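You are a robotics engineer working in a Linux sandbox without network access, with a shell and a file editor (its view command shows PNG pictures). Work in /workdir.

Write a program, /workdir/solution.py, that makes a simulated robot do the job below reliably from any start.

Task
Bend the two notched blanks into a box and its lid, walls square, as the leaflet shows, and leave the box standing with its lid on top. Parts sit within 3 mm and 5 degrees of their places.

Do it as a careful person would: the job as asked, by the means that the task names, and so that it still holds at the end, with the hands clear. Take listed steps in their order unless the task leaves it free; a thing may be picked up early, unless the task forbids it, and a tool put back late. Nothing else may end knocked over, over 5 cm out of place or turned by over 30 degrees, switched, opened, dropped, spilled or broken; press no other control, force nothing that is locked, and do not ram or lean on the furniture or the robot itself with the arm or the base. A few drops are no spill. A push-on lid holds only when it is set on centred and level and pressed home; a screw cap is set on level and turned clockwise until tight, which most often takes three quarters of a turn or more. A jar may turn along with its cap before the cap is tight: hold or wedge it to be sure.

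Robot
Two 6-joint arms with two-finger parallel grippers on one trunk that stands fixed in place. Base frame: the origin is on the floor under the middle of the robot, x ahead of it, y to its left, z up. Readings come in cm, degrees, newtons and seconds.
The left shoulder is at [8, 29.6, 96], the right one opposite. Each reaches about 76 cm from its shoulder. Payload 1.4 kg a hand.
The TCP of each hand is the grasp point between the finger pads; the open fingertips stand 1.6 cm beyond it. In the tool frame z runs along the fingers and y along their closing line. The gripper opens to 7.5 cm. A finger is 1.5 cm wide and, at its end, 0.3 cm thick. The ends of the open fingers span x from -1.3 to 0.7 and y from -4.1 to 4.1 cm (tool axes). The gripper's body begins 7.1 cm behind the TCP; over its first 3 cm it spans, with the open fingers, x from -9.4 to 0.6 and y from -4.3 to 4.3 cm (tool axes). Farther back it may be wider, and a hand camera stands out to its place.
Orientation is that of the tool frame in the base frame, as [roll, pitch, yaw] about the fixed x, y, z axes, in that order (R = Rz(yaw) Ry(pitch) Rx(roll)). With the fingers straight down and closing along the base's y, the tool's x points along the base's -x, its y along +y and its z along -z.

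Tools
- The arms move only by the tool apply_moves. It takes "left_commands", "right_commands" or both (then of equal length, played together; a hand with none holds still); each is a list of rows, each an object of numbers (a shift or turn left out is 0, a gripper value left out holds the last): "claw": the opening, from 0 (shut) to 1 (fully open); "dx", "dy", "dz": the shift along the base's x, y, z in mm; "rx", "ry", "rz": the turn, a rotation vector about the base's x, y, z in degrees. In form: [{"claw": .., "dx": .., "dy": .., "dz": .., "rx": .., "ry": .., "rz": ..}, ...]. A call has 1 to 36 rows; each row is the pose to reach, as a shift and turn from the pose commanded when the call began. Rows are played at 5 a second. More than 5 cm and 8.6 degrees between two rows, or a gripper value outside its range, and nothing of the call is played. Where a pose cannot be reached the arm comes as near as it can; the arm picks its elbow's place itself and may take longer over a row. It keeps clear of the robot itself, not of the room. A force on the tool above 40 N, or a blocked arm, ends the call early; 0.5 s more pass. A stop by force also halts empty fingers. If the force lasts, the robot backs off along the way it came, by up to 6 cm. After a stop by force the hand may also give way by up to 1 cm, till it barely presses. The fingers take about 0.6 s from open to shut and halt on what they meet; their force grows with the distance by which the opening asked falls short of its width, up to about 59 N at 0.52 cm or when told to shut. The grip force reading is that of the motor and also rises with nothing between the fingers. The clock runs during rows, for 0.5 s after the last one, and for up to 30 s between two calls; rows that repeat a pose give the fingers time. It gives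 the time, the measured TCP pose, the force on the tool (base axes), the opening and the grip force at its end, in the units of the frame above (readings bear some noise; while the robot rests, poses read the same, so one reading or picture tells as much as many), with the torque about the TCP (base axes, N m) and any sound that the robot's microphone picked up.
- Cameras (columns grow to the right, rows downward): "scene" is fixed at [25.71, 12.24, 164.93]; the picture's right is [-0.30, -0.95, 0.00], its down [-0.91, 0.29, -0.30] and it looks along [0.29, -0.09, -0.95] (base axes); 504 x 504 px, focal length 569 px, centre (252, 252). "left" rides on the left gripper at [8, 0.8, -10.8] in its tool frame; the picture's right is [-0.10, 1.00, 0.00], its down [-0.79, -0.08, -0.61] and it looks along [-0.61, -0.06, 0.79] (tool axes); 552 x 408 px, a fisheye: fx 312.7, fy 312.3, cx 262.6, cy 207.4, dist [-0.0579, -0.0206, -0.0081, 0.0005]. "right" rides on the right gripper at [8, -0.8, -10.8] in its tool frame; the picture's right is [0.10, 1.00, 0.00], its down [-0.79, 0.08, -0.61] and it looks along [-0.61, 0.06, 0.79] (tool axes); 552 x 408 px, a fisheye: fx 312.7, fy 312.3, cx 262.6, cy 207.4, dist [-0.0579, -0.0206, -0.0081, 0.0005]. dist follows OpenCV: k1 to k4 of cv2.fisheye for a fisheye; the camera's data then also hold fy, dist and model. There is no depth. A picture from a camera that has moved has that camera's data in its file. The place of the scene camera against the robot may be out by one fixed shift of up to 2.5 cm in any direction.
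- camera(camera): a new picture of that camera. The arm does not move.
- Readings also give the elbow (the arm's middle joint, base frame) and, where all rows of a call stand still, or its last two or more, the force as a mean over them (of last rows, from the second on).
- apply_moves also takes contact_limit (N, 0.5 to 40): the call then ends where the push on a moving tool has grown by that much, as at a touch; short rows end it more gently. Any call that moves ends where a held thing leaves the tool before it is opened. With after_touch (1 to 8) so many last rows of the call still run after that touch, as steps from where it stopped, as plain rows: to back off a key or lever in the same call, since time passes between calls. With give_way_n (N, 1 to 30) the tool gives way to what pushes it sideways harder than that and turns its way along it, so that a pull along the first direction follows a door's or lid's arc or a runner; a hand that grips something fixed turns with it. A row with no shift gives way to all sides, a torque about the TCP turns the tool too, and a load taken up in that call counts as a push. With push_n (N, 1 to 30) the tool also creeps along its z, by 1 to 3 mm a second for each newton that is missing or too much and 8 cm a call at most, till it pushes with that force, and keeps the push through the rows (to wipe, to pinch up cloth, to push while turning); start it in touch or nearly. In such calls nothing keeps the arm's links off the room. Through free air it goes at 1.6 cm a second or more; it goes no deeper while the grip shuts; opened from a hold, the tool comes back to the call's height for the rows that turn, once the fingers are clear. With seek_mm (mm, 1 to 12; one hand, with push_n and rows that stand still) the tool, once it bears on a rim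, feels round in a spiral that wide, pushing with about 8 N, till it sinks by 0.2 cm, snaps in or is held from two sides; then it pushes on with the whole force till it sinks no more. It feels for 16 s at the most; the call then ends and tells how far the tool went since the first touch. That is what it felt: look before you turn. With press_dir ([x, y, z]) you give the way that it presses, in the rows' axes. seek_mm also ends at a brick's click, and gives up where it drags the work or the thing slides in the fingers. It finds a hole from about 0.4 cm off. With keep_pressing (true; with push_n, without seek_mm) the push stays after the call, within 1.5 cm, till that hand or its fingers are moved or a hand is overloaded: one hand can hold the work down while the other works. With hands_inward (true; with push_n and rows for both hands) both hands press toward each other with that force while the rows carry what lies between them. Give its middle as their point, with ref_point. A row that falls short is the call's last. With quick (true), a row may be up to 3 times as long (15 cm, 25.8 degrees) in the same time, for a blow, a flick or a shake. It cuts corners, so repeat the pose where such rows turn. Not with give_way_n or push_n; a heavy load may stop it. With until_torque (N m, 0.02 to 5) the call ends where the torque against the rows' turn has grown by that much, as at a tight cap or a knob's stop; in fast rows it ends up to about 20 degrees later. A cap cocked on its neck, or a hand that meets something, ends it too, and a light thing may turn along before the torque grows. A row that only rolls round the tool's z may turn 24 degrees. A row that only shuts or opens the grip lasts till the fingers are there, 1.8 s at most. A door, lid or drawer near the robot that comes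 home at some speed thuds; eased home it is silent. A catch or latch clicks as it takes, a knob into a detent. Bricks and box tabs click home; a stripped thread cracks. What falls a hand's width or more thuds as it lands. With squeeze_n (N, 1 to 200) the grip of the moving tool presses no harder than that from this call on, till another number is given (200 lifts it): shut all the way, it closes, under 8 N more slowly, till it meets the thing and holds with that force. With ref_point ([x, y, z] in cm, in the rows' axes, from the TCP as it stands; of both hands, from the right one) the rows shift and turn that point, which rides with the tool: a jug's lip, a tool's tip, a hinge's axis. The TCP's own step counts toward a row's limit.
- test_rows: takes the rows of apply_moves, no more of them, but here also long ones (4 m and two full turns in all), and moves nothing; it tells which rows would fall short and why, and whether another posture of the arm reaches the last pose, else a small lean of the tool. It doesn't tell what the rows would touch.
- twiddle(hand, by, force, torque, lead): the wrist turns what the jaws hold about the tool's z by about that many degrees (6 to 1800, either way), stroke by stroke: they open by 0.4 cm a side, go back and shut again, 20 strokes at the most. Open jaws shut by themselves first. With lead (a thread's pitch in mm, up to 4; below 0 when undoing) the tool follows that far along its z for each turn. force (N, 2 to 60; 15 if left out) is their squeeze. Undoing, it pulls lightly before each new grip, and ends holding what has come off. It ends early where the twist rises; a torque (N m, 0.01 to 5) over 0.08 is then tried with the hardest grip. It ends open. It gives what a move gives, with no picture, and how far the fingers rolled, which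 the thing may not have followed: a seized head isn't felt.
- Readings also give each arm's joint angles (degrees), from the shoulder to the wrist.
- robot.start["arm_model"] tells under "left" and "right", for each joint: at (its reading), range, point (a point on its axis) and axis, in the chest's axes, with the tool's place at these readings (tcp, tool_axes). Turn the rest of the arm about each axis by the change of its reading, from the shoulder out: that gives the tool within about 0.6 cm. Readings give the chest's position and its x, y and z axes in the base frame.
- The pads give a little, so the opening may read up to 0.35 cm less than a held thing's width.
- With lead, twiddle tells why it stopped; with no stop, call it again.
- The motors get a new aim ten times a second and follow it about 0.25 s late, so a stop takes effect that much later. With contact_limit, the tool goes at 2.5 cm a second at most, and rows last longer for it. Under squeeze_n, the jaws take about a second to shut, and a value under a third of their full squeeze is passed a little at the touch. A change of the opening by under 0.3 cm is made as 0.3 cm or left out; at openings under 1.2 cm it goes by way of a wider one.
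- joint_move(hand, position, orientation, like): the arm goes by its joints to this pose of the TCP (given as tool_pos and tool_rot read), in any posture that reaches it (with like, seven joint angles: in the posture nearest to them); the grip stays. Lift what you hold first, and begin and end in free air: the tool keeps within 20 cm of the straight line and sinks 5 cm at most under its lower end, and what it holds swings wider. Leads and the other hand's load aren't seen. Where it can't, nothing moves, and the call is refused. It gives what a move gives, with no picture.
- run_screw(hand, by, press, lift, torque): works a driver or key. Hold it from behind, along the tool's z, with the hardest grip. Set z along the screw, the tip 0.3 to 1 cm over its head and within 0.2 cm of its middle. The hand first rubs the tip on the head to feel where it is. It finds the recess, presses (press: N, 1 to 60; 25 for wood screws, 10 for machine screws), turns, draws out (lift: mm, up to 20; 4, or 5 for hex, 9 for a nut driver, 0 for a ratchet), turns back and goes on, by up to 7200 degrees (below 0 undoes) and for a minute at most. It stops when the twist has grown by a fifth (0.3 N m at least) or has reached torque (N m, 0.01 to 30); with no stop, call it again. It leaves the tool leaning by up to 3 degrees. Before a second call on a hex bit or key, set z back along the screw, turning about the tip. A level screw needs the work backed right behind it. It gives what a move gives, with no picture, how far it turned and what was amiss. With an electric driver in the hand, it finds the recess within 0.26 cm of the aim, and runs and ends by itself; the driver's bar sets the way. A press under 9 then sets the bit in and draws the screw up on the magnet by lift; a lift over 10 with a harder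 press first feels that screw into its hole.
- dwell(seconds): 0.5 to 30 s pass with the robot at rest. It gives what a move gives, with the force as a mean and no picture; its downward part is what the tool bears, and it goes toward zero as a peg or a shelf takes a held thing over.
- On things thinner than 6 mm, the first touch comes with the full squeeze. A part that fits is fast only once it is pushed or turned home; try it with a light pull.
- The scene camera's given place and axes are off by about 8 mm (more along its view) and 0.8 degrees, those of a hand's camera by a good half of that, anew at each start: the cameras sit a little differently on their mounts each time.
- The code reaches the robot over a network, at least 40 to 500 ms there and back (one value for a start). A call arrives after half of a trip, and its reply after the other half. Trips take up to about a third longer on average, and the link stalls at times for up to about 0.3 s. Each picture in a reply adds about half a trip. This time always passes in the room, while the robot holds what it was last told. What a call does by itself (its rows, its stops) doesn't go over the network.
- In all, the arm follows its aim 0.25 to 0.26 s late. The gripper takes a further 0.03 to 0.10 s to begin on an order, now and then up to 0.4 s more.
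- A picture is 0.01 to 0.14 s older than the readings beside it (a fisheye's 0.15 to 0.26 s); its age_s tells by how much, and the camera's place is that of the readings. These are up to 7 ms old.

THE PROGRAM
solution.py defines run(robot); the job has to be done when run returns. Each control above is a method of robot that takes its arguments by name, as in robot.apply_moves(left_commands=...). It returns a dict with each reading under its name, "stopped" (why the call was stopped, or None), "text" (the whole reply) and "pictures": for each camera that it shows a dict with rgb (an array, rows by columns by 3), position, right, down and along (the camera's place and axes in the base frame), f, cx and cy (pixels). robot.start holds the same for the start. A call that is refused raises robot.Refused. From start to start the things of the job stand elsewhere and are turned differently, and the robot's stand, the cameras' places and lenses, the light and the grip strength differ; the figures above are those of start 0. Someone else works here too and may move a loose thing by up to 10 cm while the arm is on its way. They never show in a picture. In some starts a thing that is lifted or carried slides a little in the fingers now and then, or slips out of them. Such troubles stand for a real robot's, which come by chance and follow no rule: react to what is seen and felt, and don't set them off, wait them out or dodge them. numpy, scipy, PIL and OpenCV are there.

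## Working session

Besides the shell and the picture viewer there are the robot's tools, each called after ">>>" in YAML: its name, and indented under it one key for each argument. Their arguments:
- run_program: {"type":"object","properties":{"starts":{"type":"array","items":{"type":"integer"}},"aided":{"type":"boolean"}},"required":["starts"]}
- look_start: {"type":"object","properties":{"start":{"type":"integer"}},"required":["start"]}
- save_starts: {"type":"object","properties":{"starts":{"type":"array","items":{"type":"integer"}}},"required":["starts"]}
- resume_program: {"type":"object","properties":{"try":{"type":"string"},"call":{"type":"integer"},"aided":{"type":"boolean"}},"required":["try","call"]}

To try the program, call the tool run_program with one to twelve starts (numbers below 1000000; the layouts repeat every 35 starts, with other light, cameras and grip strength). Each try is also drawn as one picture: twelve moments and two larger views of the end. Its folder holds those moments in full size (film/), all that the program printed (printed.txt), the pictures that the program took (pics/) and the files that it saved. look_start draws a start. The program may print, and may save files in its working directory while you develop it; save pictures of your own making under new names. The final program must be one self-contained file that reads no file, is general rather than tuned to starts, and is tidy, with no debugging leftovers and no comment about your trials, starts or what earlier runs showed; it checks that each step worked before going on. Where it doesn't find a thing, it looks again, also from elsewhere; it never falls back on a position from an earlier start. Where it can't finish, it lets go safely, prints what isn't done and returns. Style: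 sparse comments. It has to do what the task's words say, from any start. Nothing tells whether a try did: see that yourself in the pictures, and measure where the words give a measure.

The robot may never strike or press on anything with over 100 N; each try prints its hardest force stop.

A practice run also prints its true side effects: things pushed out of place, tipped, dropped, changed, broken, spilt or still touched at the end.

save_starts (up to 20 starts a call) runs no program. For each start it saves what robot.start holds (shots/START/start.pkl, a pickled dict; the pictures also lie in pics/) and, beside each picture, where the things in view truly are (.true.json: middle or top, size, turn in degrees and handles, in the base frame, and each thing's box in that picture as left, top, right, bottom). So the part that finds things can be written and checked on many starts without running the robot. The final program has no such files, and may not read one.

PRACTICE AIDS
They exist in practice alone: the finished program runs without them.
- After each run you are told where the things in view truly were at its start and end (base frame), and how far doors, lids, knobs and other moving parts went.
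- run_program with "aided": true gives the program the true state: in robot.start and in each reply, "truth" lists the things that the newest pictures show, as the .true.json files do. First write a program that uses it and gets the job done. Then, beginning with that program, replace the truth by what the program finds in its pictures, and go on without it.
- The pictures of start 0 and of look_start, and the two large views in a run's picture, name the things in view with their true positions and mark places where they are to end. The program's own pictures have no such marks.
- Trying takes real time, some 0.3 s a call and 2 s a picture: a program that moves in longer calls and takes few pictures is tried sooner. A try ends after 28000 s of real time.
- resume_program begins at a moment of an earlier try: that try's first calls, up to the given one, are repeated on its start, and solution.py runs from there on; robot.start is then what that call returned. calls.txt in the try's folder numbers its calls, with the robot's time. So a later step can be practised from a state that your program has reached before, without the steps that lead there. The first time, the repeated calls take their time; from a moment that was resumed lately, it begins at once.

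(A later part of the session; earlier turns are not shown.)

```bash
cd /workdir; cat src/e_world.py src/f_plan.py
```

```text
# ---------------------------------------------------------------- what is where

JOINT_ERROR = vec(1.0, 1.4, 1.6, 3.0, 1.7, 2.7)
LOCAL_ERROR = vec(0.4, 0.4, 0.3, 0.1, 0.1, 0.13)


def hand_spheres(gap):
    """Centres and radii in the tool frame; the fingers come first."""
    rows = [(x, s * (gap / 2 + y), z, 0.05 * (1.5 - z)) for z in (1.5, 0.5, -0.7, -2, -3.8, -5.8) for s in (-1, 1)
            for x, y in np.linspace(*finger_corners(z), 3)]
    rows += [(x, y, -8.4, 2.0) for x in (-0.8, -4.4, -8.1) for y in (-3.3, 0, 3.3)]
    rows += [(-4.4, 0, z, 3.3) for z in (-11.5, -14.5, -17.5)]
    rows += [(1.5, 0, -12, 1.2), (4.5, 0, -12, 1.2), (8.7, 0, -11.7, 2.6)]
    return np.array(rows)[:, :3], np.array(rows)[:, 3]


FINGERS = slice(0, 36)


def arm_spheres(arm, q, gap, load=None):
    T, points, axes = arm.chain(q)
    centres, radii = hand_spheres(gap)
    if load is not None:
        centres, radii = np.vstack([centres, apply(load.seat, load.hull())]), np.r_[radii, np.full(64, 0.5)]
    shoulder, elbow, wrist, motor = (points[..., i, :] for i in (1, 2, 3, 4))
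    links = [motor, motor + 2.2 * unit(motor - apply(T, (-4.4, 0, -16.7))), wrist, (motor + wrist) / 2]
    links += [wrist + t * (elbow - wrist) for t in (0.2, 0.4, 0.6, 0.8, 1)] + [(shoulder + elbow) / 2]
    return np.concatenate([apply(T, centres), np.stack(links, -2)], -2), np.r_[radii, 3.6, 3.6, 4.3, 3.6, 3.8, 3.8, 3.8, 4, 5, 4.5]


def apart(a, b):
    """The least distance between two sets of spheres, for each set in the stack `a`."""
    d = cdist(a[0].reshape(-1, 3), b[0]).reshape(a[0].shape[:-1] + (-1,))
    return (d - a[1][:, None] - b[1]).min((-1, -2))


def distance(P, solids):
    d = np.full(P.shape[:-1], 99.0)
    for T, half in solids:
        q = np.abs((P - T[:3, 3]) @ T[:3, :3]) - half
        d = np.minimum(d, norm(np.maximum(q, 0)) + np.minimum(q.max(-1), 0))
    return d


def sheet_solids(tray, but=None):
    return [(frame(c, np.stack([unit(a), unit(b), unit(np.cross(a, b))], 1)), vec(norm(a), norm(b), SHEET / 2))
            for i, (c, a, b) in enumerate(placed(tray.pose, tray.plates(tray.angles))) if i - 1 != but]


def block_solid(tray):
    return tray.block @ shift(z=-tray.block_height / 2 - 0.05), vec(tray.reach[0] - 0.1, tray.reach[1] - 0.1, tray.block_height / 2)


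class World:
    """The parts' poses and the arms' errors, kept by one Kalman filter."""

    def __init__(self, rig):
        self.rig, self.rng = rig, np.random.default_rng(1)
        self.box, self.lid = self.trays = Tray("box", 14.0, 5.4, 3.6, 4.4), Tray("lid", 14.4, 5.8, 2.2, 3.0)
        self.slot = {rig.left: 0, rig.right: 12, self.box: 24, self.lid: 34}
        self.spread = np.diag(np.r_[JOINT_ERROR, LOCAL_ERROR, JOINT_ERROR, LOCAL_ERROR, np.ones(20)] ** 2)
        for tray in self.trays:
            self.forget(self.part(tray, 6, 4), 0.1)
        self.baulk = self.bare = None

    @property
    def known(self):
        return [tray for tray in self.trays if tray.seat is not None]

    @property
    def bench(self):
        return np.mean([tray.block[2, 3] - tray.block_height - SHEET / 2 for tray in self.known] or [76])

    @property
    def covered(self):
        """Whether the lid lies over the box."""
        both = len(self.known) == 2 and self.lid.holder is None and self.box.holder is None
        return both and norm((self.lid.pose - self.box.pose)[:2, 3]) < 2

    def load(self, arm):
        return next((tray for tray in self.trays if tray.holder is arm), None)

    def part(self, tray, first=0, count=10):
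        return np.arange(count) + self.slot[tray] + first

    def forget(self, i, doubt):
        self.spread[i, :] = self.spread[:, i] = 0
        self.spread[i, i] = np.square(doubt)

    def loosen(self, tray, tilt=0.0, yaw=0.0, xy=0.0, z=0.0):
        i = self.part(tray, 0, 6)
        self.spread[i, i] += vec(tilt, tilt, yaw, xy, xy, z) ** 2

    def place(self, tray, T, tilt, yaw, xy, z):
        tray.pose = T
        self.forget(self.part(tray, 0, 6), vec(tilt, tilt, yaw, xy, xy, z))

    def hand_over(self, tray, arm):
        """From now on the tray rides in this hand, or with None rests where it is."""
        T = tray.pose
        tray.vacated, tray.holder = tray.block, arm
        self.place(tray, T, 2, 2, 0.5, 0.5)
        for flap in LONG:
            self.swing(tray, flap, 90, 1)

    def swing(self, tray, flap, angle, doubt):
        tray.angles[flap] = np.clip(angle, 0, 92)
        self.forget(self.part(tray, 6 + flap, 1), doubt)

    def unsettle(self, arm, fresh=False):
        """Under a changing load the joints' play shifts the hand unread."""
        i = self.part(arm, 6, 6)
        if fresh:
            arm.local = np.zeros(6)
            self.forget(i, LOCAL_ERROR)
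        else:
            self.spread[i, i] += vec(0.7, 0.7, 0.7, 0.3, 0.3, 0.3) ** 2

    def flap_doubt(self, tray):
        return np.sqrt(np.diag(self.spread)[self.part(tray, 6, 4)])

    def picture(self, camera):
        return View(self.rig.robot.camera(camera=camera)["pictures"][camera])

    def view(self, arm):
        """A new picture of this hand's camera, posed in the true frame, with the robot masked out."""
        view = self.picture(arm.side)
        arm.reading = view.pose @ inv(arm.given_mount)
        d, i = between(arm.seen_at, arm.reading), self.part(arm, 6, 6)
        lasting = np.exp(-norm(d[3:]) / 12 - norm(d[:3]) / 35)
        arm.seen_at, arm.local = arm.reading, arm.local * lasting
        self.spread[i, :] *= lasting
        self.spread[:, i] *= lasting
        self.spread[i, i] += (1 - lasting ** 2) * LOCAL_ERROR ** 2
        view.pose = arm.pose @ arm.mount
        view.hide([apply(inv(arm.mount), P) for P in gripper_pieces(arm.gap)], 3)
        other = self.rig.other(arm)
        centres, radii = arm_spheres(other, other.joints, other.gap)
        balls = centres[FINGERS.stop:, None] + radii[FINGERS.stop:, None, None] * unit(cuboid((-1, 1), (-1, 1), (-1, 1)))
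        view.hide([apply(inv(view.pose), P) for P in [apply(other.pose, P) for P in gripper_pieces(other.gap)] + list(balls)], 6)
        return view

    def screens(self, tray):
        """Whatever else may hide this tray's edges."""
        plates = [p for other in self.known for p in placed(other.block, other.block_plates())]
        return plates + [p for other in self.known if other is not tray for p in placed(other.pose, other.plates(other.angles))]

    def relative(self, arm, tray):
        """How the filter's state changes the tray as this arm's hand sees it."""
        H, origin = np.zeros((10, len(self.spread))), tray.pose[:3, 3]
        H[:, self.part(tray)] = np.eye(10)
        for each, sign in [(arm, -1)] + [(tray.holder, 1)] * (tray.holder is not None):
            T, points, axes = each.chain(each.joints)
            points, axes = np.vstack([points] + [T[:3, 3]] * 3), np.vstack([axes, np.eye(3)])
            H[:6, self.part(each, 0, 9)] += sign * np.c_[axes, np.radians(np.cross(axes, origin - points))].T
            H[3:6, self.part(each, 9, 3)] += sign * np.eye(3)
        return H

    def doubt(self, arm, tray):
        H = self.relative(arm, tray)
        return float(np.sqrt(np.trace((H @ self.spread @ H.T)[3:6, 3:6])))

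    def match(self, arm, view, tray):
        """The best fit of the tray's edges to this view, within the doubt about its pose."""
        view.pose = arm.pose @ arm.mount
        H, others = self.relative(arm, tray), self.screens(tray)
        S = H @ self.spread @ H.T + 1e-6 * np.eye(10)
        fits = [fit_tray(view, tray, S, others, x) for x in [np.zeros(10)] + rough_fits(view, tray, S, others)]
        if self.flap_doubt(tray).max() > 4:
            x = swung_flaps(view, tray, max(fits).change, self.flap_doubt(tray), others)
            fits.append(fit_tray(view, tray, S, others, x, (3, 2, 2, 1.5)))
        return max(fits), H, S

    def observe(self, arm, view, tray, least=0.0):
        """Corrects the state by the tray's edges in this view; tells whether they were found."""
        fit, H, S = self.match(arm, view, tray)
        keep(side=arm.side, name=tray.name, cam=view.pose, T=tray.pose, angles=tray.angles, S=S, x=fit.change, others=self.screens(tray), share=fit.share, count=fit.count, hidden=cv2.imencode('.png', view.clear_to)[1])  # dev
        note('  see', arm.side[0], tray.name, int(100 * fit.share), fit.count, 'chi', round(fit.change @ inv(S) @ fit.change), fit.change[:6].round(1).tolist(), (tray.angles + fit.change[6:]).round().astype(int).tolist())  # dev
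        if fit.share < max(least, 0.62 if tray.angles[LONG].min() > 80 else 0.72) or fit.count < 40 or fit.change @ inv(S) @ fit.change > 80:
            return False
        gain = self.spread @ H.T @ inv(S)
        self.spread = self.spread - gain @ (S - inv(inv(S) + fit.information)) @ gain.T
        self.spread = (self.spread + self.spread.T) / 2
        d = gain @ fit.change
        for each in self.known:
            each.pose, each.angles = nudge(each.pose, d[self.part(each)]), np.minimum(each.angles + d[self.part(each, 6, 4)], 92)
        for each in self.rig.arms:
            each.offsets, each.local = each.offsets + d[self.part(each, 0, 6)], each.local + d[self.part(each, 6, 6)]
        return True

    def look(self, arm, tray):
        return self.observe(arm, self.view(arm), tray)

    def choose(self, arm, view, tray, poses, doubts, least, merit=0.0):
        """Puts the tray at the one of these poses that fits the view best, if that fits well."""
        before, merits = (tray.seat, self.spread.copy()), []
        for T in poses:
            self.place(tray, T, *doubts)
            fit = self.match(arm, view, tray)[0]
            merits.append(fit.merit * (fit.share >= least))
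        if max(merits, default=0) > max(merit, 0):
            self.place(tray, poses[np.argmax(merits)], *doubts)
            if self.observe(arm, view, tray, least):
                return True
        tray.seat, self.spread = before
        return False

    def is_bare_block(self, view, T):
        """Whether this outline is that of an emptied block, which is warmer in colour than tin."""
        if all(tray.vacated is None or norm((tray.vacated - T)[:2, 3]) > 3 for tray in self.trays):
            return False
        top, around = (np.median(sample(view.warmth, view.project(apply(T, cuboid((-x, x), (-y, y), (z, z))))))
                       for x, y, z in ((5, 1.5, 0), (16, 12, self.bench - T[2, 3])))
        return around - top < 0.17

    def find(self, arm, view, tray):
        """Searches the whole view for the tray; tells whether it is there."""
        view.pose, bench = arm.pose @ arm.mount, self.bench
        if tray.vacated is None:
            poses = search(view, tray, bench + tray.block_height)
        else:
            tops = search(view, tray, bench + tray.wall) + search(view, tray, bench + tray.block_height + 1)
            sides = [tray.rim_up] if tray.side_known else [False, True]
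            poses = [T @ tray.face(side) for T in tops if not self.is_bare_block(view, T) for side in sides]
            edgewise = Tray(tray.name, 2 * tray.reach[FAR], tray.wall, 2 * tray.reach[LEFT], 0)
            edgewise.angles = tray.angles
            poses += [T @ way @ shift(0, -tray.wall / 2, -tray.reach[LEFT]) @ turn(x=90)
                      for T in search(view, edgewise, bench + edgewise.wall) for way in BOTH_WAYS]
        if tray.seat is not None:
            poses = [T @ BOTH_WAYS[int(T[:3, 0] @ tray.pose[:3, 0] < 0 and tray.vacated is None)] for T in poses]
            poses = [T for T in poses if norm((T - tray.pose)[:2, 3]) < (16 if tray.vacated is None else 45)]
        if tray is self.box and self.lid.seat is not None and self.lid.holder is None:
            poses = [T for T in poses if norm((T - self.lid.pose)[:2, 3]) > 3]
        return self.choose(arm, view, tray, poses, (0.2 if tray.vacated is None else 8, 4, 2, 2), 0.78)

    def find_baulk(self, views):
        """The front foot of the dark timber behind the blanks; tells whether it was seen."""
        x, yaw, y = np.meshgrid(np.arange(40, 80, 0.25), np.arange(-10, 10.1, 1), np.arange(-22, 30, 1.0), indexing="ij")
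        x, scores = x - y * np.tan(np.radians(yaw)), []
        for view in views:
            u = [view.project(np.stack([x + dx, y, 0 * y + self.bench], -1)) for dx in (-0.7, 0.7, 4)]
            before, foot, face = (sample(np.log(view.grey + 10), v) for v in u)
            seen = np.all([view.shows(v) for v in u], 0)
            scores.append((np.clip(before - np.maximum(foot, face), 0, 1) * seen).sum(-1) / (seen.sum(-1) + 6))
        k = np.unravel_index(np.sum(scores, 0).argmax(), x.shape[:2])
        note('baulk', np.array([s[k] for s in scores]), float(x[k][22]), float(yaw[k][0]))  # dev
        if max(score[k] for score in scores) > 0.25:
            self.baulk = shift(x[k][22] - 0.5, 0, self.bench) @ turn(z=yaw[k][0])
        return self.baulk is not None

    def find_room(self, views):
        """A map of how far each place on the bench is from anything that doesn't look like bare bench."""
        P = np.stack(np.meshgrid(np.arange(10, 70, 0.5), np.arange(-40, 50, 0.5), [self.bench], indexing="ij"), -1)[:, :, 0]
        off = distance(P, [block_solid(tray) for tray in self.known])
        bare = (off < 4) | (self.bare is not None and self.bare > 0)
        for view in views:
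            u = view.project(P)
            seen = view.shows(u)
            around = seen & (off > 3) & (off < 9)
            if around.sum() > 200:
                light, warmth = np.log(sample(view.grey, u) + 10), sample(view.warmth, u)
                bare |= seen & (np.abs(light - np.median(light[around])) < 0.28) & (np.abs(warmth - np.median(warmth[around])) < 0.13)
        bare = cv2.medianBlur(bare.astype("u1"), 3)
        self.bare = cv2.distanceTransform(np.pad(bare[1:-1, 1:-1], 1), cv2.DIST_L2, 5) / 2

    def bareness(self, P):
        return sample(self.bare, (P[..., 1::-1] - (-40, 10)) * 2, 1, 0)

    def margin(self, P):
        """How far these points are from anything else on the bench."""
        return np.minimum(self.bareness(P), distance(P, self.solids([tray for tray in self.known if tray.holder])))

    def solids(self, but=()):
        fixed = []
        if self.baulk is not None:
            fixed += [(self.baulk @ shift(15, 0, 4.5), vec(15, 70, 4.5)),
                      (self.baulk @ shift(1.6, 0, 9) @ turn(y=16) @ shift(10, 0, 15), vec(10, 70, 15))]
        for tray in self.known:
            fixed += [block_solid(tray)] * (tray not in but or tray.vacated is not None) + sheet_solids(tray) * (tray not in but)
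        return fixed

    def room(self, spheres, touched=None, carried=None):
        """The free distance around an arm; its fingers may be at the `touched` tray."""
        P, radii = spheres
        d = np.minimum(distance(P, self.solids((touched, carried))), P[..., 2] - self.bench - np.where(radii > 1, 1.0, -0.8))
        if touched is not None and touched.holder is None:
< truncated lines 289-367 >
        room = np.minimum(room, np.minimum(q + lead - arm.limits[:, 0], arm.limits[:, 1] - q - lead).min(-1))
        spheres = arm_spheres(arm, q, 0)
        cost = (norm(lead) / 22) ** 2 + 4 * lack(room - 2, 10) + 6 * lack(world.room(spheres, tray) - 0.3, 1.8)
        cost += 2 * lack(distance(spheres[0][:, 6:FINGERS.stop], others).min(1) + 0.1, 0.5)
        cost += (K[:, :2, 2] / K[:, 2:, 2]) ** 2 @ vec(3, 1.5) * (1.3 - angle / 90)  # a wrong force makes the tip slide
        cost += sum(0.4 * (tray.wall / push.contact(angle, tilt)[1]) ** 2 for tilt in (0, 8, 16))
        cost += 6 * lack(push.contact(angle, slack=0.03)[2], 0.35)
        costs.append(cost + (force / 17) ** 2 + 12 * lack(push.contact(angle)[2], 0.35 + 0.2 * tray.wall))
        bodies.append(spheres[0])
    cost = (np.max(costs, 0) + np.mean(costs, 0)) / 2 + 0.3 * (push.along / 3) ** 2
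    return cost, np.stack(bodies, 1), spheres[1]


def plan_pushes(world, arm, tray, flap):
    """Good strokes for each of five places along the flap, by random search and refinement."""
    rng, count = world.rng, 8000
    lean = 68 * rng.random(count) ** 0.6 * np.exp(2j * np.pi * rng.random(count))
    places = np.linspace(-1, 1, 5) * min(tray.span[flap] - 1.3, 4.5)
    forms = np.c_[lean.real, lean.imag, rng.uniform(-180, 180, count), rng.uniform(-0.1, 0.8, count),
                  tray.wall - rng.uniform(0.3, 1, count), rng.choice(places, count)]
    kept = []
    for scale in (1, 0.6, 0.3):
        push = Push(tray, flap, forms)
        forms = forms[np.min([arm.solve(push.pose(a))[1] for a in (0, PUSHED_TO[flap])], 0) > 1]
        if len(forms):
            cost, bodies, radii = rate_pushes(world, arm, Push(tray, flap, forms))
            best = [k for place in places for k in [k for k in np.argsort(cost) if forms[k, 5] == place][:16]]
            kept += [(cost[k], forms[k], bodies[k], radii) for k in best]
            forms = np.repeat(forms[best], 15, 0)
            forms = forms + scale * vec(7, 7, 14, 0.12, 0.12, 0) * rng.standard_normal(forms.shape)
    return sorted(kept, key=lambda row: row[0])


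def plan_fold(world, tray, flaps):
    """A stroke for each hand, on opposite flaps and in line, so that the two hold the blank for each other."""
    best, (left, right) = (60,), world.rig.arms
    for a, b in (flaps, flaps[::-1]):
        theirs = plan_pushes(world, right, tray, b)
        for cost, form, body, radii in plan_pushes(world, left, tray, a):
            some = [row for row in theirs if row[1][5] == form[5] and cost + row[0] < best[0]]
            if some:
                bodies = np.stack([row[2] for row in some])
                free = np.min([apart((bodies[:, k], radii), (body[k], radii)) for k in range(3)], 0)
                total = cost + np.array([row[0] for row in some]) + 5 * lack(free - 0.6, 2.5)
                if total.min() < best[0]:
                    best = (total.min(), {left: Push(tray, a, form), right: Push(tray, b, some[total.argmin()][1])})
                    why = (float(cost), float(some[total.argmin()][0]), float(free[total.argmin()]))  # dev
    if len(best) == 1:
        raise Trouble(f"no clear way to bend the walls of the {tray.name}")
    note('plan', tray.name, np.array(why).round(1), *[f"{p.flap} {p.form.round(1).tolist()} N {p.needed(0):.0f}/{p.needed(PUSHED_TO[p.flap]):.0f} m {max([m for m in range(-12, 32, 2) if p.contact(PUSHED_TO[p.flap], m)[1] > 0.6 * tray.wall], default=-99)}" for p in best[1].values()])  # dev
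    return best[1]


def rate_poses(world, arm, T, touched, limit=40):
    """The cost of poses of the open hand, by the joints' room and the arm's distance from things."""
    q, room = arm.solve(T)
    cost = 4 * lack(room - 2, 20)
    some = cost < limit
    cost[some] += 6 * lack(world.room(arm_spheres(arm, q[some], 7.5), touched) - 0.3, 1.8)
    return cost


def grips_on(tray, from_rim, depth, places=(-1, 0, 1), most_lean=40):
    """Grips across the long walls, in the tray's frame, and what each costs by itself."""
    x, lean, way = (v.ravel() for v in np.meshgrid(places, np.arange(-most_lean, most_lean + 1, 8), (0, 180)))
    grips = tray.face(from_rim) @ shift(x, 0, -depth) @ turn(y=lean) @ turn(z=way) @ DOWN @ frame(-TIP_MIDDLE)
    return grips, (lean / 35) ** 2 + (x / 4) ** 2


def carrying_grips(tray, from_rim, places=(-1, 0, 1)):
    """Grips whose fingertips are near the floor, where the walls are stiff."""
    return grips_on(tray, from_rim, tray.grip_depth if from_rim else 1.4, places)


def rate_visits(world, arm, tray, poses, grips):
    """The cost of coming down to each grip at each pose of the tray."""
    T = np.reshape(poses, (-1, 1, 4, 4)) @ grips
    return np.maximum(rate_poses(world, arm, T, tray), 4 * lack(arm.solve(shift(z=tray.wall + 2.5) @ T)[1] - 2, 20))


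def cheapest(costs, what):
    if not np.size(costs) or np.min(costs) > 30:
        raise Trouble(f"no clear way to {what}")
    note('  cheapest', what, float(np.min(costs)))  # dev
    return np.unravel_index(np.argmin(costs), np.shape(costs))


def plan_visit(world, tray, grips, cost):
    """The empty hand and the one of these grips that are easiest."""
    costs = [cost + rate_visits(world, arm, tray, tray.pose, grips)[0] + 99 * (world.load(arm) is not None) for arm in world.rig.arms]
    i, k = cheapest(costs, f"reach the {tray.name}")
    return world.rig.arms[i], grips[k]


def plan_slewing(world, tray):
    """How to turn a block crosswise, or back home once its blank is folded: the hand, its grip, and a move sideways,
    a turn and another move sideways. Moved lengthwise, the blank would leave its block behind."""
    headings = vec(heading(tray.home)) if tray.folded else np.arange(70, 111, 10.0)
    turns = (np.r_[headings, headings + 180] - heading(tray.pose) + 180) % 360 - 180
    before, by, after = (v.reshape(-1, 1) for v in np.meshgrid(np.arange(-6, 6.1, 1.5), turns[abs(turns) < 125], np.arange(-6, 6.1, 1.5)))
    part = np.arange(-1, 8) / 6
    ways = tray.pose @ shift(y=before * (part >= 0)) @ turn(z=by * np.clip(part, 0, 1)) @ shift(y=after * (part > 1))
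    (x, y), goals, others = tray.reach[:2], ways[:, -1], world.solids([tray])
    foot = cuboid((-x, x), (-y, y), (-tray.block_height,) * 2)[::4]
    outline = np.vstack([tray.points(tray.angles)[::12], tray.hull()[::2], foot])
    cost = 6 * lack(distance(apply(ways[:, 1:], outline), others).min((1, 2)) - 0.2, 1.3)
    cost += 3 * lack(world.bareness(apply(goals, foot)), 2).mean(1) + ((before / 5) ** 2 + (after / 5) ** 2 + (by / 100) ** 2)[:, 0]
    if tray.folded:
        cost += (norm((goals - tray.home)[:, :2, 3]) / 2) ** 2
    else:
        hands = np.vstack([cuboid((s * (x + 1), s * (x + 3.5 + out)), (-y, y), (z, z))[::4]
                           for s in (-1, 1) for out, z in ((0, -tray.wall), (3, 1.5))])
        cost += 5 * lack(distance(apply(goals, hands), others).min(1) + 0.5, 3) + 4 * lack(world.bareness(apply(goals, hands)), 1.5).mean(1)
        cost += ((abs(heading(tray.pose) + by[:, 0]) - 90) / 22) ** 2
    some = np.argsort(cost)[:150]
    grips, grip_cost = grips_on(tray, False, tray.grip_depth, (0,))
    costs = [cost[some, None] + grip_cost + 99 * (world.load(arm) is not None)
             + rate_visits(world, arm, tray, ways[some][:, [0, 1, 4, 7, 8]], grips).reshape(len(some), 5, -1).max(1) for arm in world.rig.arms]
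    i, j, k = cheapest(costs, f"turn the block of the {tray.name}")
    note('slew', world.rig.arms[i].side, tray.name, float(before[some[j], 0]), float(by[some[j], 0]), float(after[some[j], 0]), float(cost[some[j]]))  # dev
    return world.rig.arms[i], grips[k], (shift(y=before[some[j], 0]), turn(z=by[some[j], 0]), shift(y=after[some[j], 0]))


def plan_tipping(world, tray):
    """For a tray on its side: the hand, its grip from floor to rim, and the tray's pose when leant over."""
    up = np.sign(tray.pose[2, 1])
    top, foot = shift(0, vec(up, -up) * tray.reach[LEFT], -tray.wall / 2)
    grips, cost = grips_on(tray, False, tray.grip_depth)
    grips = top @ turn(x=-90 * up) @ grips
    leant = shift(z=0.4 * tray.wall + 0.6) @ tray.pose @ foot @ turn(x=vec(-58, 58)) @ inv(foot)
    landing = apply(leant @ top, cuboid((-6, 6), (0, 2 * up), (0, 0))) * (1, 1, 0) + UP * world.bench
    free = np.minimum(world.bareness(landing) + 1, distance(landing, world.solids([tray])))
    cost = cost + 8 * lack(np.maximum(free, 0), 3).max(-1)[:, None]
    costs = [cost + rate_visits(world, arm, tray, tray.pose, grips) + rate_poses(world, arm, leant[:, None] @ grips, tray)
             + 99 * (world.load(arm) is not None) for arm in world.rig.arms]
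    i, j, k = cheapest(costs, f"tip the {tray.name} over")
    return world.rig.arms[i], grips[k], leant[j]


def standing(world, tray, rim_up):
    return shift(z=world.bench + SHEET / 2 + (0 if rim_up else tray.wall)) @ turn(x=180 * rim_up)


def rate_carrying(world, tray, goals):
    """The cost, by arm, goal and grip, of moving the tray with the same side up; and the grips."""
    if tray.holder is not None:
        grips = inv(tray.seat)[None]
        return [rate_visits(world, arm, tray, goals, grips) + 99 * (arm is not tray.holder) for arm in world.rig.arms], grips
    grips, cost = carrying_grips(tray, tray.rim_up)
    return [cost + rate_visits(world, arm, tray, tray.pose, grips) + rate_visits(world, arm, tray, goals, grips) for arm in world.rig.arms], grips


def free_spots(world, tray, rim_up):
    """Poses in which the tray could stand on the bench, with their costs."""
    x, y, yaw = (v.ravel() for v in np.meshgrid(np.arange(22, 60, 2.0), np.arange(-20, 42, 2.0), np.arange(-90, 90, 15)))
    spots = shift(x, y) @ turn(z=yaw) @ standing(world, tray, rim_up)
    cost = 6 * lack(world.margin(apply(spots, tray.hull()[::4])).min(-1) - 1.5, 5) + ((x - 38) / 25) ** 2 + ((y - 8) / 25) ** 2
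    chosen = []
    for k in np.argsort(cost)[:3000]:
        if cost[k] < 8 and len(chosen) < 40 and all(np.hypot(x[k] - x[j], y[k] - y[j]) + abs(yaw[k] - yaw[j]) / 8 > 5 for j in chosen):
            chosen.append(k)
    return np.concatenate([spots[chosen], spots[chosen] @ turn(z=180)]), np.tile(cost[chosen], 2)


def plan_carrying(world, tray):
    """The hand, its grip, and a spot to stand the tray on, the same side up."""
    spots, cost = free_spots(world, tray, tray.rim_up)
    costs, grips = rate_carrying(world, tray, spots)
    i, j, k = cheapest(np.array(costs) + cost[:, None], f"set the {tray.name} down")
    return world.rig.arms[i], grips[k], spots[j]


def lid_seat(box_pose, box):
    return box_pose @ turn(x=180) @ shift(z=box.wall + SHEET / 2)


# The lid's way onto the box: its roll, pitch and yaw, and its low corner's offset and depth below the rim.
APPROACH = ((12, 5, 1.5, 1, 6.5, -3), (12, 5, 1.5, 1.5, 3.5, -1.6), (12, 5, 1.5, 0.5, 0.5, -0.8))
ENTRY = ((12, 5, 1.5, 0.5, 0.5, 0.65), (12, 5, 1.5, -0.6, 0.4, 0.65), (12, 0, 1, -0.9, 0.2, 0.7), (12, 0, 0, -1, -0.6, 0.7),
         (0, 0, 0, -1, -1.1, 0.9))


def lid_way(lid, grip, side):
    """Those poses, from the lid's seat, with the low corner at the camera's end of the lid."""
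    end = np.sign(apply(grip, (8, 0, -10.8))[0])
    corner = vec(end * lid.reach[FAR], side * lid.reach[LEFT], -lid.wall)
    roll, pitch, yaw, x, y, depth = np.array(APPROACH + ENTRY).T
    return shift(corner[0] + end * x, corner[1] + side * y, -depth) @ turn(-side * roll, end * pitch, -end * side * yaw) @ frame(-corner)


def rate_covering(world, box_poses):
    """The cost of putting the lid on, by arm, side of its low corner, pose of the box and grip; and the grips."""
    seats = lid_seat(box_poses, world.box)
    costs, grips = rate_carrying(world, world.lid, seats)
    ways = np.array([[lid_way(world.lid, grip, side)[[0, 2, -1]] @ grip for grip in grips] for side in (-1, 1)])
    hands = seats[:, None, None] @ ways[:, None]
    return np.array([cost + 4 * lack(arm.solve(hands)[1].min(-1) - 2, 15) for arm, cost in zip(world.rig.arms, costs)]), grips


def plan_covering(world):
    """The hand, its grip on the lid, the way round that the lid goes on, and its poses on the way."""
    costs, grips = rate_covering(world, world.box.pose @ BOTH_WAYS)
    i, side, way, k = cheapest(costs, "carry the lid to the box")
    return world.rig.arms[i], grips[k], BOTH_WAYS[way], lid_way(world.lid, grips[k], 2 * side - 1)


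def plan_turn(world, tray):
    """How one hand passes the tray to the other, which sets it down the other way up: the giver, its grip,
    the tray's pose at the meeting, the taker's grip, and the spot."""
    from_rim = tray.rim_up
    spots, spot_cost = free_spots(world, tray, not from_rim)
    if tray is world.box and len(spots):
        covering = rate_covering(world, spots)[0].min((0, 1, 3))
        spot_cost = spot_cost + np.tile(np.minimum(covering.reshape(2, -1).min(0), 10), 2)
    cheapest(spot_cost, f"set the {tray.name} down")
    gives, give_cost = carrying_grips(tray, from_rim) if tray.holder is None else (inv(tray.seat)[None], np.zeros(1))
    takes, take_cost = carrying_grips(tray, not from_rim, np.arange(-5, 5.1))
    rng, plans, costs = world.rng, [], []
    for giver in [tray.holder] if tray.holder else world.rig.arms:
        taker = world.rig.other(giver)
        picking = give_cost + (0 if tray.holder else rate_visits(world, giver, tray, tray.pose, gives)[0])
        setting = take_cost + spot_cost[:, None] + rate_visits(world, taker, tray, spots, takes)
        g, t = (rng.choice(len(c), 60000, p=np.exp(c.min() - c) / np.exp(c.min() - c).sum()) for c in (picking / 1.5, setting.min(0) / 1.5))
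        meet = frame(rng.uniform((26, -10, world.bench + 9), (46, 20, world.bench + 24), (60000, 3)), Rotation.random(60000, rng).as_matrix())
        for scale in (1, 0.5, 0.25):
            poses = meet @ gives[g], meet @ takes[t], meet @ takes[t] @ shift(z=-6)
            cost = picking[g] + setting.min(0)[t] + (meet[:, 2, 3] - world.bench) / 8
            cost += 2 * lack(np.maximum(world.margin(meet[:, :3, 3] * (1, 1, 0) + UP * world.bench), 0), 8)
            cost += sum(4 * lack(arm.solve(T)[1] - 2, 25) for arm, T in zip((giver, taker, taker), poses))
            some = np.argsort(cost)[:400]
            mine, theirs = (arm_spheres(arm, arm.solve(T[some])[0], 7.5) for arm, T in zip((giver, taker), poses))
            gap = np.array([apart((a, mine[1]), (b, theirs[1])) for a, b in zip(mine[0], theirs[0])])
            cost = cost[some] + 8 * lack(gap - 0.8, 1.8) + sum(4 * lack(world.room(s, carried=tray) - 1, 3) for s in (mine, theirs))
            best = some[np.argsort(cost)[:40]]
            plans.append((giver, gives[g[best[0]]], meet[best[0]], takes[t[best[0]]], spots[setting[:, t[best[0]]].argmin()]))
            costs.append(cost.min())
            g, t = np.repeat(g[best], 60), np.repeat(t[best], 60)
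            meet = nudge(np.repeat(meet[best], 60, 0), scale * vec(12, 12, 12, 3, 3, 3) * rng.standard_normal((2400, 6)))
    return plans[cheapest(costs, f"turn the {tray.name} over")[0]]
```

```bash
cd /workdir; sed -n 283,291p src/e_world.py; sed -n 1,76p src/f_plan.py
```

```text
    def room(self, spheres, touched=None, carried=None):
        """The free distance around an arm; its fingers may be at the `touched` tray."""
        P, radii = spheres
        d = np.minimum(distance(P, self.solids((touched, carried))), P[..., 2] - self.bench - np.where(radii > 1, 1.0, -0.8))
        if touched is not None and touched.holder is None:
            body = P[..., FINGERS.stop:, :]
            d[..., FINGERS.stop:] = np.minimum(d[..., FINGERS.stop:], distance(body, sheet_solids(touched) + [block_solid(touched)]))
        return (d - radii).min(-1)


# ---------------------------------------------------------------- planning

FINGER_SKIN = np.array([(x, s * y, z) for z in np.r_[1.56:0:-0.25, -0.3:-3.6:-0.4] for s in (-1, 1)
                        for x, y in np.linspace(*finger_corners(z), int(3.2 - 1.1 * min(z, 1)))])
PUSHED_TO = (90, 62, 90, 62)  # the jaws finish the long walls
Touch = namedtuple("Touch", "angle lever hold stray")


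class Push:
    """One or many fingertip strokes on a flap. A row of `form` holds the tool's lean about x and y, its yaw,
    how far it turns with the flap, and the touching point's place from the hinge and along it."""

    def __init__(self, tray, flap, form):
        self.tray, self.flap, self.form = tray, flap, form
        self.bias, self.reached = np.zeros(3), tray.angles[flap]
        x, y, yaw, self.follow, self.radius, self.along = form.T
        self.R = (turn(x, y) @ turn(z=yaw) @ DOWN)[..., :3, :3]
        ends = FINGER_SKIN[FINGER_SKIN[:, 2] > TIP]
        low = np.exp(-self.axes(30)[2] @ self.turned(30) @ (ends - TIP_MIDDLE).T / 0.15)
        self.tip = low @ ends / low.sum(-1, keepdims=True)

    def axes(self, angle):
        way, face = (v[self.flap] for v in self.tray.axes(np.full(4, angle)))
        return np.stack([way, HINGE[self.flap % 2], face])

    def turned(self, angle):
        return rot(HINGE[self.flap] * (self.follow * angle)[..., None]) @ self.R

    def touch(self, r, u, h, tilt=5, slack=0.2):
        """From the fingers' points in the flap's axes: the lowest height over the flap; the lever of that touch,
        should the hand tilt so far toward the hinge; and how far the fingers can slide before they slip off."""
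        wall, span = self.tray.wall, self.tray.span[self.flap]
        h = np.where((r > -0.15) & (r < wall + 0.1) & (np.abs(u) < span + 0.1), h, 9)
        lever = np.take_along_axis(r, (h + np.radians(tilt) * r).argmin(-1)[..., None], -1)[..., 0]
        hold = np.where(h < h.min(-1, keepdims=True) + slack, np.minimum(wall - r, span - np.abs(u)), -1).max(-1)
        return h.min(-1), np.maximum(lever, 0.3 * wall), hold

    def contact(self, angle, tilt=5, slack=0.2):
        r, u, h = np.moveaxis(self.axes(angle) @ self.turned(angle) @ (FINGER_SKIN.T - self.tip[..., None]), -2, 0)
        return self.touch(r + self.radius[..., None], u + self.along[..., None], h, tilt, slack)

    def pose(self, angle, off=0 * UP):
        place = np.stack([self.radius, self.along, SHEET / 2 - self.contact(angle)[0]], -1) + off
        tip = self.tray.reach[self.flap] * OUTWARD[self.flap] + place @ self.axes(angle)
        return self.tray.pose @ frame(tip, self.turned(angle)) @ frame(-self.tip)

    def normal(self, angle):
        return self.tray.pose[:3, :3] @ self.axes(min(angle, 90))[2]

    def needed(self, angle):
        return self.force_at(self.contact(angle)[1])

    def force_at(self, lever):
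        return self.tray.torque[self.flap] / lever

    def progress(self, T):
        """The flap's angle under a tool at T, its lever and foothold, and how far the tip has strayed."""
        P = apply(inv(self.tray.pose) @ T, np.vstack([FINGER_SKIN, self.tip])) - self.tray.reach[self.flap] * OUTWARD[self.flap]
        polar = P @ OUTWARD[self.flap] - 1j * P[:, 2]
        on = (abs(polar) > 0.45 * self.tray.wall) & (abs(polar) < self.tray.wall + 0.2) & (abs(P @ HINGE[self.flap]) < self.tray.span[self.flap] + 0.2)
        angle = max(np.degrees(np.angle(polar[on]).max(initial=-1)), self.reached - 5)
        r, u, h = self.axes(angle) @ P.T
        height, lever, hold = self.touch(r, u, h, slack=0.33)
        return Touch(angle, lever, hold if height < 0.4 else -1, vec(r[-1] - self.radius, u[-1] - self.along, 0))


def rate_pushes(world, arm, push):
    """The cost of each stroke, and the arm's spheres along it."""
    tray, flap = push.tray, push.flap
    others, costs, bodies = sheet_solids(tray, flap) + [block_solid(tray)], [], []
    for angle in np.linspace(0, PUSHED_TO[flap], 3):
        T, force, axes = push.pose(angle), np.minimum(push.needed(angle), 60), push.axes(angle) @ tray.pose[:3, :3].T
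        q, room = arm.solve(T)
        lead, K = arm.yielding(q, -force[:, None] * axes[2]), axes @ arm.stiffness(q) @ axes.T
```

```bash
cd /workdir; sed -n 1,330p src/g_job.py
```

```text
# ---------------------------------------------------------------- the job

OUTLOOKS = ((35, 17, 93, 0), (38, 14, 90, 25), (33, 24, 95, 30), (40, 20, 95, -20), (29, 15, 92, -10), (36, 28, 91, -35))
GENTLE, FIRM = 14, 25  # newtons of grip; a firm one bends the walls in, unless it is near the floor or the block backs them
STEEP, SQUARE = 51, 86.5  # the jaws slide off walls that are less than steep
DRAG = 1.8  # newtons that slide a block, for each cm of its height


class Job:
    def __init__(self, robot):
        self.rig = Rig(robot)
        self.world = World(self.rig)
        self.left, self.right = self.rig.arms
        self.box, self.lid = self.world.trays
        self.troubles = Trouble, robot.Refused

    def rest_pose(self, arm):
        return shift(30, arm.sign * 36, 95) @ turn(y=-12) @ DOWN

    def travel(self, arm, T, gap=None):
        """Moves through free air to T, by the shortest of a few routes that keeps clear."""
        world, other = self.world, self.rig.other(arm)
        theirs, start, width = arm_spheres(other, other.joints, other.gap), arm.pose, max(arm.gap, gap or 0)
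        load = world.load(arm)
        if arm.solve(T)[1] < 0:
            raise Trouble(f"the {arm.side} hand cannot reach")

        def raised(T, height):
            back = unit(vec(*arm.points[0][:2], 0) - T[:3, 3] * vec(1, 1, 0))
            poses = [shift(*(UP * height + back * height * part)) @ T for part in (0.3, 0.7, 1.2)]
            return next((P for P in poses if arm.solve(P)[1] > 4), poses[0])

        def joints(stops):
            qs = [arm.solve(P)[0] for P in [start] + stops]
            return np.vstack([np.linspace(a, b, int(np.abs(b - a).max() / 4) + 3)[1:] for a, b in zip(qs, qs[1:])])

        rest, best = self.rest_pose(arm), None
        routes = [[T]] + [[raised(start, a), raised(T, b), T] for a, b in ((2, 2), (5, 2), (2, 5), (5, 5), (9, 9))]
        routes += [[raised(start, h), rest, raised(T, h), T] for h in (3, 7)]
        for k, stops in enumerate(routes):
            q = joints(stops)
            spheres = arm_spheres(arm, q, width, load)
            free = np.minimum(world.room(spheres, carried=load), apart(spheres, theirs))
            ends = np.minimum(free[0] + 0.3 * norm(spheres[0][:, 0] - spheres[0][0, 0]), free[-1] + 0.3 * norm(spheres[0][:, 0] - spheres[0][-1, 0]))
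            cost = 0.1 * k + 10 * np.maximum(np.minimum(ends - 0.2, 2.2) - free, 0).max() + 100 * (min(arm.solve(P)[1] for P in stops) < 1)
            if best is None or cost < best[0]:
                best = (cost, q, k, free.min())
        if best[0] > 3: note('  travel', arm.side, float(best[0]), best[2], float(best[3]))  # dev
        done = self.rig.move({arm: arm.aims(arm.chain(best[1])[0])}, gap=gap)
        if done and arm.adrift:
            arm.anchor()
        self.check_grip(arm)
        if not done:
            raise Trouble(f"the {arm.side} arm was stopped on its way")

    def park(self, *arms):
        for arm in arms:
            if arm.adrift or norm(between(arm.pose, self.rest_pose(arm))) > 6:
                self.travel(arm, self.rest_pose(arm))

    def calibrate(self):
        """Finds each hand camera's true place on its gripper from the fingers in its picture."""
        mounts = {arm: [] for arm in self.rig.arms}
        for x, y, z, lean in ((33, 28, 93, 10), (36, 24, 89, 10), (31, 20, 88, 20), (39, 30, 88, 0), (34, 33, 88, 15)):
            todo = [arm for arm in mounts if len(mounts[arm]) < 2]
            if not todo:
                break
            self.rig.move({arm: [shift(x, arm.sign * y, z) @ turn(y=-lean) @ DOWN] for arm in todo}, step=3, gap=7.5)
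            for arm in todo:
                view = self.world.picture(arm.side)
                arm.given_mount = inv(arm.reading) @ view.pose
                mount = find_mount(view, arm.given_mount, arm.gap)
                if mount is not None:
                    mounts[arm].append(between(arm.given_mount, mount))
        for arm, found in mounts.items():
            if not found:
                raise Trouble(f"the {arm.side} camera does not see its fingers")
            note('mount', *found)  # dev
            arm.mount = nudge(arm.given_mount, np.mean(found, 0))

    def survey(self):
        """Looks over the bench with the empty hands until each part that lies there has been seen twice."""
        world, taken = self.world, []
        arms = [arm for arm in self.rig.arms if world.load(arm) is None]
        seen = {tray: 0 for tray in world.trays if tray.holder is None}
        for k, (x, y, z, yaw) in enumerate(OUTLOOKS):
            for arm in arms:
                inward = 0 if len(arms) == 2 else 12
                self.travel(arm, shift(x, 4 + arm.sign * (y - inward), z) @ turn(z=-arm.sign * yaw) @ turn(y=-12) @ DOWN, 0)
            views = {arm: world.view(arm) for arm in arms}
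            for tray in seen:
                if tray.seat is not None and not k:
                    world.loosen(tray, yaw=2, xy=0.5)
                if k == 3 and not seen[tray] and tray.vacated is None and tray.folded:
                    tray.vacated, tray.side_known = tray.pose, False
                for arm in arms[::1 if tray is self.box else -1]:
                    if tray is self.box and world.covered:
                        world.observe(arm, views[arm], tray, 0.75)
                        seen[tray] = 2 * (seen[self.lid] > 0)
                    elif tray.seat is not None and world.observe(arm, views[arm], tray, 0.7):
                        seen[tray] += 1
                    elif seen[tray] < 2 and (k or tray.seat is None) and world.find(arm, views[arm], tray):
                        seen[tray] = 1
            for arm in arms:
                views[arm].pose = arm.pose @ arm.mount
            taken += views.values()
            if k and min(seen.values(), default=2) >= 2 and (world.baulk is not None or world.find_baulk(taken)):
                return world.find_room(taken)
        raise Trouble("not found: " + (" and ".join(tray.name for tray in seen if seen[tray] < 2) or "the timber behind the blanks"))

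    def hover(self, tray, poses_of, gap=0.0, away=UP):
        """Brings the hands to just short of the poses that `poses_of` gives for the tray, and looks."""
        world, missed = self.world, 0
        for _ in range(5):
            goals = {arm: frame(away * min(1.2 + 2 * world.doubt(arm, tray), 5)) @ T for arm, T in poses_of().items()}
            for arm, T in goals.items():
                self.travel(arm, T, gap)
            ahead = {arm: between(arm.pose, T)[3:] for arm, T in poses_of().items()}
            world.loosen(tray, yaw=0.3, xy=0.05)
            if not any([world.look(arm, tray) for arm in goals]):
                missed += 1
                world.loosen(tray, yaw=3, xy=0.6)
                if missed == 2:
                    break
            elif all(norm(between(arm.pose, T)[3:] - ahead[arm]) < 0.4 for arm, T in poses_of().items()):
                return
        raise Trouble(f"lost sight of the {tray.name}")

    def press(self, pushes, angles, forces, rows=3):
        """Aims each fingertip at its flap's angle, with a force that leans a little toward the hinge."""
        return self.rig.move({arm: [arm.aims(push.pose(angles[arm], push.bias), -forces[arm] * push.normal(angles[arm] + 5), push.tip)]
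                              for arm, push in pushes.items()}, rows=rows)

    def follow(self, tray, pushes):
        """Looks while the hands press, and tells how each one touches its flap."""
        world = self.world
        world.loosen(tray, yaw=0.5, xy=0.1)
        for arm, push in pushes.items():
            world.swing(tray, push.flap, push.progress(arm.pose).angle, 8)
            world.unsettle(arm)
        for arm in pushes:
            world.look(arm, tray)
        touches = {arm: push.progress(arm.pose) for arm, push in pushes.items()}
        for arm, t in touches.items(): note('   ', arm.side[0], 'at', float(t.angle), 'r', float(t.lever), 'hold', float(t.hold), t.stray[:2].round(1), 'F', (pushes[arm].axes(t.angle) @ (arm.force @ tray.pose[:3, :3])).round(), '|', told(tray) if arm is self.right else tray.angles.round())  # dev
        return touches

    def stroke(self, tray, pushes):
        """Bends two flaps on in steps, as long as both fingertips stay in place. Tells whether they got there."""
        angle = {arm: tray.angles[push.flap] for arm, push in pushes.items()}
        force = {arm: min(0.7 * push.needed(angle[arm]), 20) for arm, push in pushes.items()}
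        goal, slipped, done, history = dict(angle), [], False, []
        for arm, push in pushes.items():
            push.bias, push.reached = push.bias / 2, angle[arm]
            arm.slide(push.pose(angle[arm], 0.4 * UP))
            arm.settle(push.pose(angle[arm], 0.4 * UP))
        self.rig.move({arm: [arm.aims(push.pose(angle[arm], -0.25 * UP))] for arm, push in pushes.items()}, rows=3)
        for step in range(20):
            if not self.press(pushes, goal, force, rows=3 if step else 5):
                break
            touches, strayed, stride = self.follow(tray, pushes), False, 14
            for arm, push in pushes.items():
                touch, normal, most = touches[arm], push.normal(touches[arm].angle), tray.bearable[push.flap]
                felt, needed = arm.force @ normal, push.force_at(touch.lever)
                slipped += [arm] * int(touch.hold < 0)
                strayed |= touch.hold < 0.2 or needed > min(1.6 * push.needed(touch.angle), 1.1 * most) or felt > 35
                push.bias = np.clip(push.bias - 0.6 * np.clip(touch.stray - np.clip(touch.stray, -0.08, 0.08), -0.6, 0.6), -1, 1)
                more = np.clip(0.5 * np.radians(goal[arm] - touch.angle) * touch.lever * (normal @ arm.stiffness(arm.joints) @ normal), -3, 3)
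                if not step or touch.angle < min(angle[arm] + 3, goal[arm] - 5):
                    more, stride = max(more, 2, 0.2 * force[arm] * (not step)), 9
                force[arm] += min(more, 1.5 * needed + 3 - felt, most - felt)
                angle[arm] = touch.angle
                if felt > 0.7 * needed:
                    push.reached = max(push.reached, touch.angle)
            behind = [angle[arm] for arm, push in pushes.items() if angle[arm] < min(PUSHED_TO[push.flap] - 5, 74)]
            done = not behind and not slipped
            history.append(sum(angle.values()))
            stalled = step > 6 and history[-1] < history[-5] + 5
            if done or strayed or stalled:
                tray.bearable = np.minimum(tray.bearable + 1.2 * (stalled and not done), 33)
                break
            goal = {arm: max(min(min(behind) + stride, PUSHED_TO[push.flap] + 2), angle[arm]) for arm, push in pushes.items()}
        home = done and all(push.flap in ENDS for push in pushes.values())
        if home:
            self.press_home(pushes, force, touches)
            angle = {arm: touch.angle for arm, touch in self.follow(tray, pushes).items()}
            done = home = min(angle.values()) > 76
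        self.let_up(pushes, angle, slipped)
        for arm, push in pushes.items():
            self.world.swing(tray, push.flap, *((91, 2.5) if home else (angle[arm], 7 if done else 18)))
            self.world.unsettle(arm, fresh=True)
        self.world.loosen(tray, yaw=2, xy=0.4)
        return done

    def let_up(self, pushes, angles, slipped):
        """Takes the fingers off the flaps; one that has slipped off backs out along itself, so as not to lift the blank."""
        paths = {}
        for arm, push in pushes.items():
            off, up = (-arm.pose[:3, 2],) * 2 if arm in slipped else (push.normal(angles[arm]), UP)
            paths[arm] = arm.aims(frame([0 * UP, 1.8 * off, 1.8 * off, 1.5 * off + 0.7 * push.tray.wall * up]) @ arm.pose)
        self.rig.move(paths, rows=4)

    def press_home(self, pushes, force, touches):
        """Presses both end walls against the block, with more than the force that bends them."""
        wanted = {arm: min(1.2 * push.force_at(touches[arm].lever) + 4, push.tray.bearable[push.flap] + 0.7, 21) for arm, push in pushes.items()}
        self.press(pushes, dict.fromkeys(pushes, 90), {arm: min(force[arm], wanted[arm] - 4) for arm in pushes}, rows=4)
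        for _ in range(9):
            short = {arm: wanted[arm] - arm.force @ push.normal(90) for arm, push in pushes.items()}
            note('    home', [round(float(v)) for v in wanted.values()], [round(float(v), 1) for v in short.values()], told(pushes[self.left].tray))  # dev
            extra = {arm: arm.yielding(arm.joints, -np.clip(short[arm], 0, 2.5) * push.normal(93), push.tip) for arm, push in pushes.items()}
            if max(short.values()) < 0.7 or not self.rig.move({arm: [arm.chain(arm.solve(arm.aim)[0] + extra[arm])[0]] for arm in pushes}, rows=2):
                break

    def fold(self, tray, flaps):
        for _ in range(5):
            pushes = plan_fold(self.world, tray, flaps)
            self.park(*pushes)
            self.hover(tray, lambda: {arm: push.pose(tray.angles[push.flap]) for arm, push in pushes.items()})
            done = self.stroke(tray, pushes)
            note('  bent', done, told(tray), tray.angles.round(), *[p.bias[:2] for p in pushes.values()])  # dev
            if done:
                return
            self.park(*pushes)
            self.survey()
        raise Trouble(f"the walls of the {tray.name} did not bend")

    def straddle(self, arm, tray, grip):
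        """Brings the open jaws over the tray."""
        axis = 1 + np.abs(grip[1:3, 2]).argmax()
        away = -np.sign(grip[axis, 2]) * tray.pose[:3, axis]
        self.hover(tray, lambda: {arm: frame(away * tray.grip_depth) @ tray.pose @ grip}, 7.5, away)
        before = frame(away * (tray.grip_depth + 0.5)) @ tray.pose @ grip
        arm.slide(before)
        arm.settle(before)
        if not arm.slide(tray.pose @ grip, 0.6) or between(arm.pose, tray.pose @ grip)[3:] @ away < -0.8:
            arm.slide(before)
            raise Trouble(f"the fingers met the {tray.name}")
        arm.settle(tray.pose @ grip, 0.12, 1)

    def withdraw(self, arm, tray):
        """Opens the jaws and backs out past the tray's walls."""
        arm.jaws(7.5)
        way = tray.pose[:3, 2]
        arm.slide(frame(-np.sign(way @ arm.pose[:3, 2]) * way * (tray.wall + 1.5)) @ arm.pose)

    def squeeze(self, tray):
        """Presses the long walls square between the jaws. Both fingers have to meet their walls at once,
        and bear down on them while they slant, or the blank rolls off its block."""
        world, width, deepest = self.world, 2 * tray.reach[LEFT], min(tray.wall, 3)
        out = 1 / np.tan(np.radians(np.clip(tray.angles[LONG], 45, 89)))
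        arm, grip = plan_visit(world, tray, *grips_on(tray, False, deepest - 0.3, np.arange(-5, 5.1), 24))
        grip = shift(z=-apply(grip, FINGER_SKIN)[:, 2].min() - 0.4) @ grip
        self.park(self.rig.other(arm))
        for play in (7.5 - width, 1.1, 0.7):
            even = play / 2 * (out[0] - out[1]) / out.sum()
            safe = np.clip(even, 0.25 - play / 2, play / 2 - 0.25)
            if play > 1.1:
                self.straddle(arm, tray, shift(y=safe) @ grip)
            else:
                arm.slide(tray.pose @ shift(y=safe) @ grip)
                arm.jaws(width + play)
            if tray.angles[LONG].min() < STEEP:
                return self.withdraw(arm, tray)
            bears = self.lower(arm, deepest - 0.7)
            note('  bear', bears, play, float(apply(inv(tray.pose) @ arm.pose, FINGER_SKIN)[:, 2].min()), tray.angles[LONG], arm.force, told(tray))  # dev
            if bears:
                break
        self.rig.move({arm: [tray.pose @ shift(y=2 * (even - safe), z=-0.9 * bears) @ inv(tray.pose) @ arm.aim]}, rows=2)
        note('  bear+', arm.force, told(tray))  # dev
        arm.jaws(0)
        square = abs(arm.gap - width) < 0.16
        note('  squeezed', round(100 * arm.gap), self.rig.state[arm.side + '_finger_force'], arm.force, told(tray))  # dev
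        self.withdraw(arm, tray)
        world.loosen(tray, yaw=2, xy=0.3)
        for flap in LONG:
            world.swing(tray, flap, *((90, 2) if square else (tray.angles[flap], 15)))
        world.look(arm, tray)
        if not square:
            self.survey()

    def slew(self, tray):
        """Takes blank and block between the jaws and turns them on the bench."""
        arm, grip, moves = plan_slewing(self.world, tray)
        self.park(self.rig.other(arm))
        self.clasp(arm, tray, grip, FIRM)
        held = inv(tray.pose) @ arm.pose
        for move in moves:
            if not np.allclose(move, np.eye(4)):
                goal, drag = tray.pose @ move, DRAG * tray.block_height * np.sign(move[1, 3]) * tray.pose[:3, 1]
                self.rig.move({arm: arm.aims(line(arm.pose, goal @ held, 0.6), drag)})
                reached = inv(goal) @ arm.pose @ inv(held)
                tray.pose = goal @ shift(y=reached[1, 3]) @ turn(z=heading(reached))
                arm.slide(tray.pose @ held)
                arm.settle(tray.pose @ held, 0.1, 2)
                note('  slewed', between(np.eye(4), reached), arm.force, arm.gap, tray.pose[:2, 3], told(tray))  # dev
        self.withdraw(arm, tray)
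        self.world.loosen(tray, yaw=4, xy=0.5, z=0.1)
        if not self.world.look(arm, tray):
            self.survey()
        note('  slewn', tray.pose[:3, 3], heading(tray.pose), told(tray))  # dev

    # ---- carrying

    def check_grip(self, arm):
        """Notices a tray that has slipped out, or has turned in the fingers; that one is laid down."""
        tray = self.world.load(arm)
        if tray is None or arm.gap > 2 * tray.reach[LEFT] - 0.8:
            return
        self.world.hand_over(tray, None)
        tray.side_known = False
        if arm.gap > 1:
            self.lay_down(arm, tray)
        arm.jaws(7.5)
        raise Trouble(f"the {tray.name} slipped in the {arm.side} hand")

    def lay_down(self, arm, tray):
        """Lowers whatever is in the hand until the bench bears it, at the nearest free spot."""
        world = self.world
        tray.pose = shift(z=50) @ tray.pose
        spots, cost = free_spots(world, tray, False)
        hands = shift(z=8) @ spots @ turn(y=-10) @ DOWN
        costs = cost + rate_poses(world, arm, hands, None) + norm((hands - arm.pose)[:, :2, 3]) / 10
        self.travel(arm, hands[costs.argmin()])
        self.lower(arm, 7 + tray.wall)
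        tray.pose = spots[costs.argmin()]
        arm.jaws(7.5)
        arm.slide(shift(z=7) @ arm.pose)

    def see_grip(self, arm):
```

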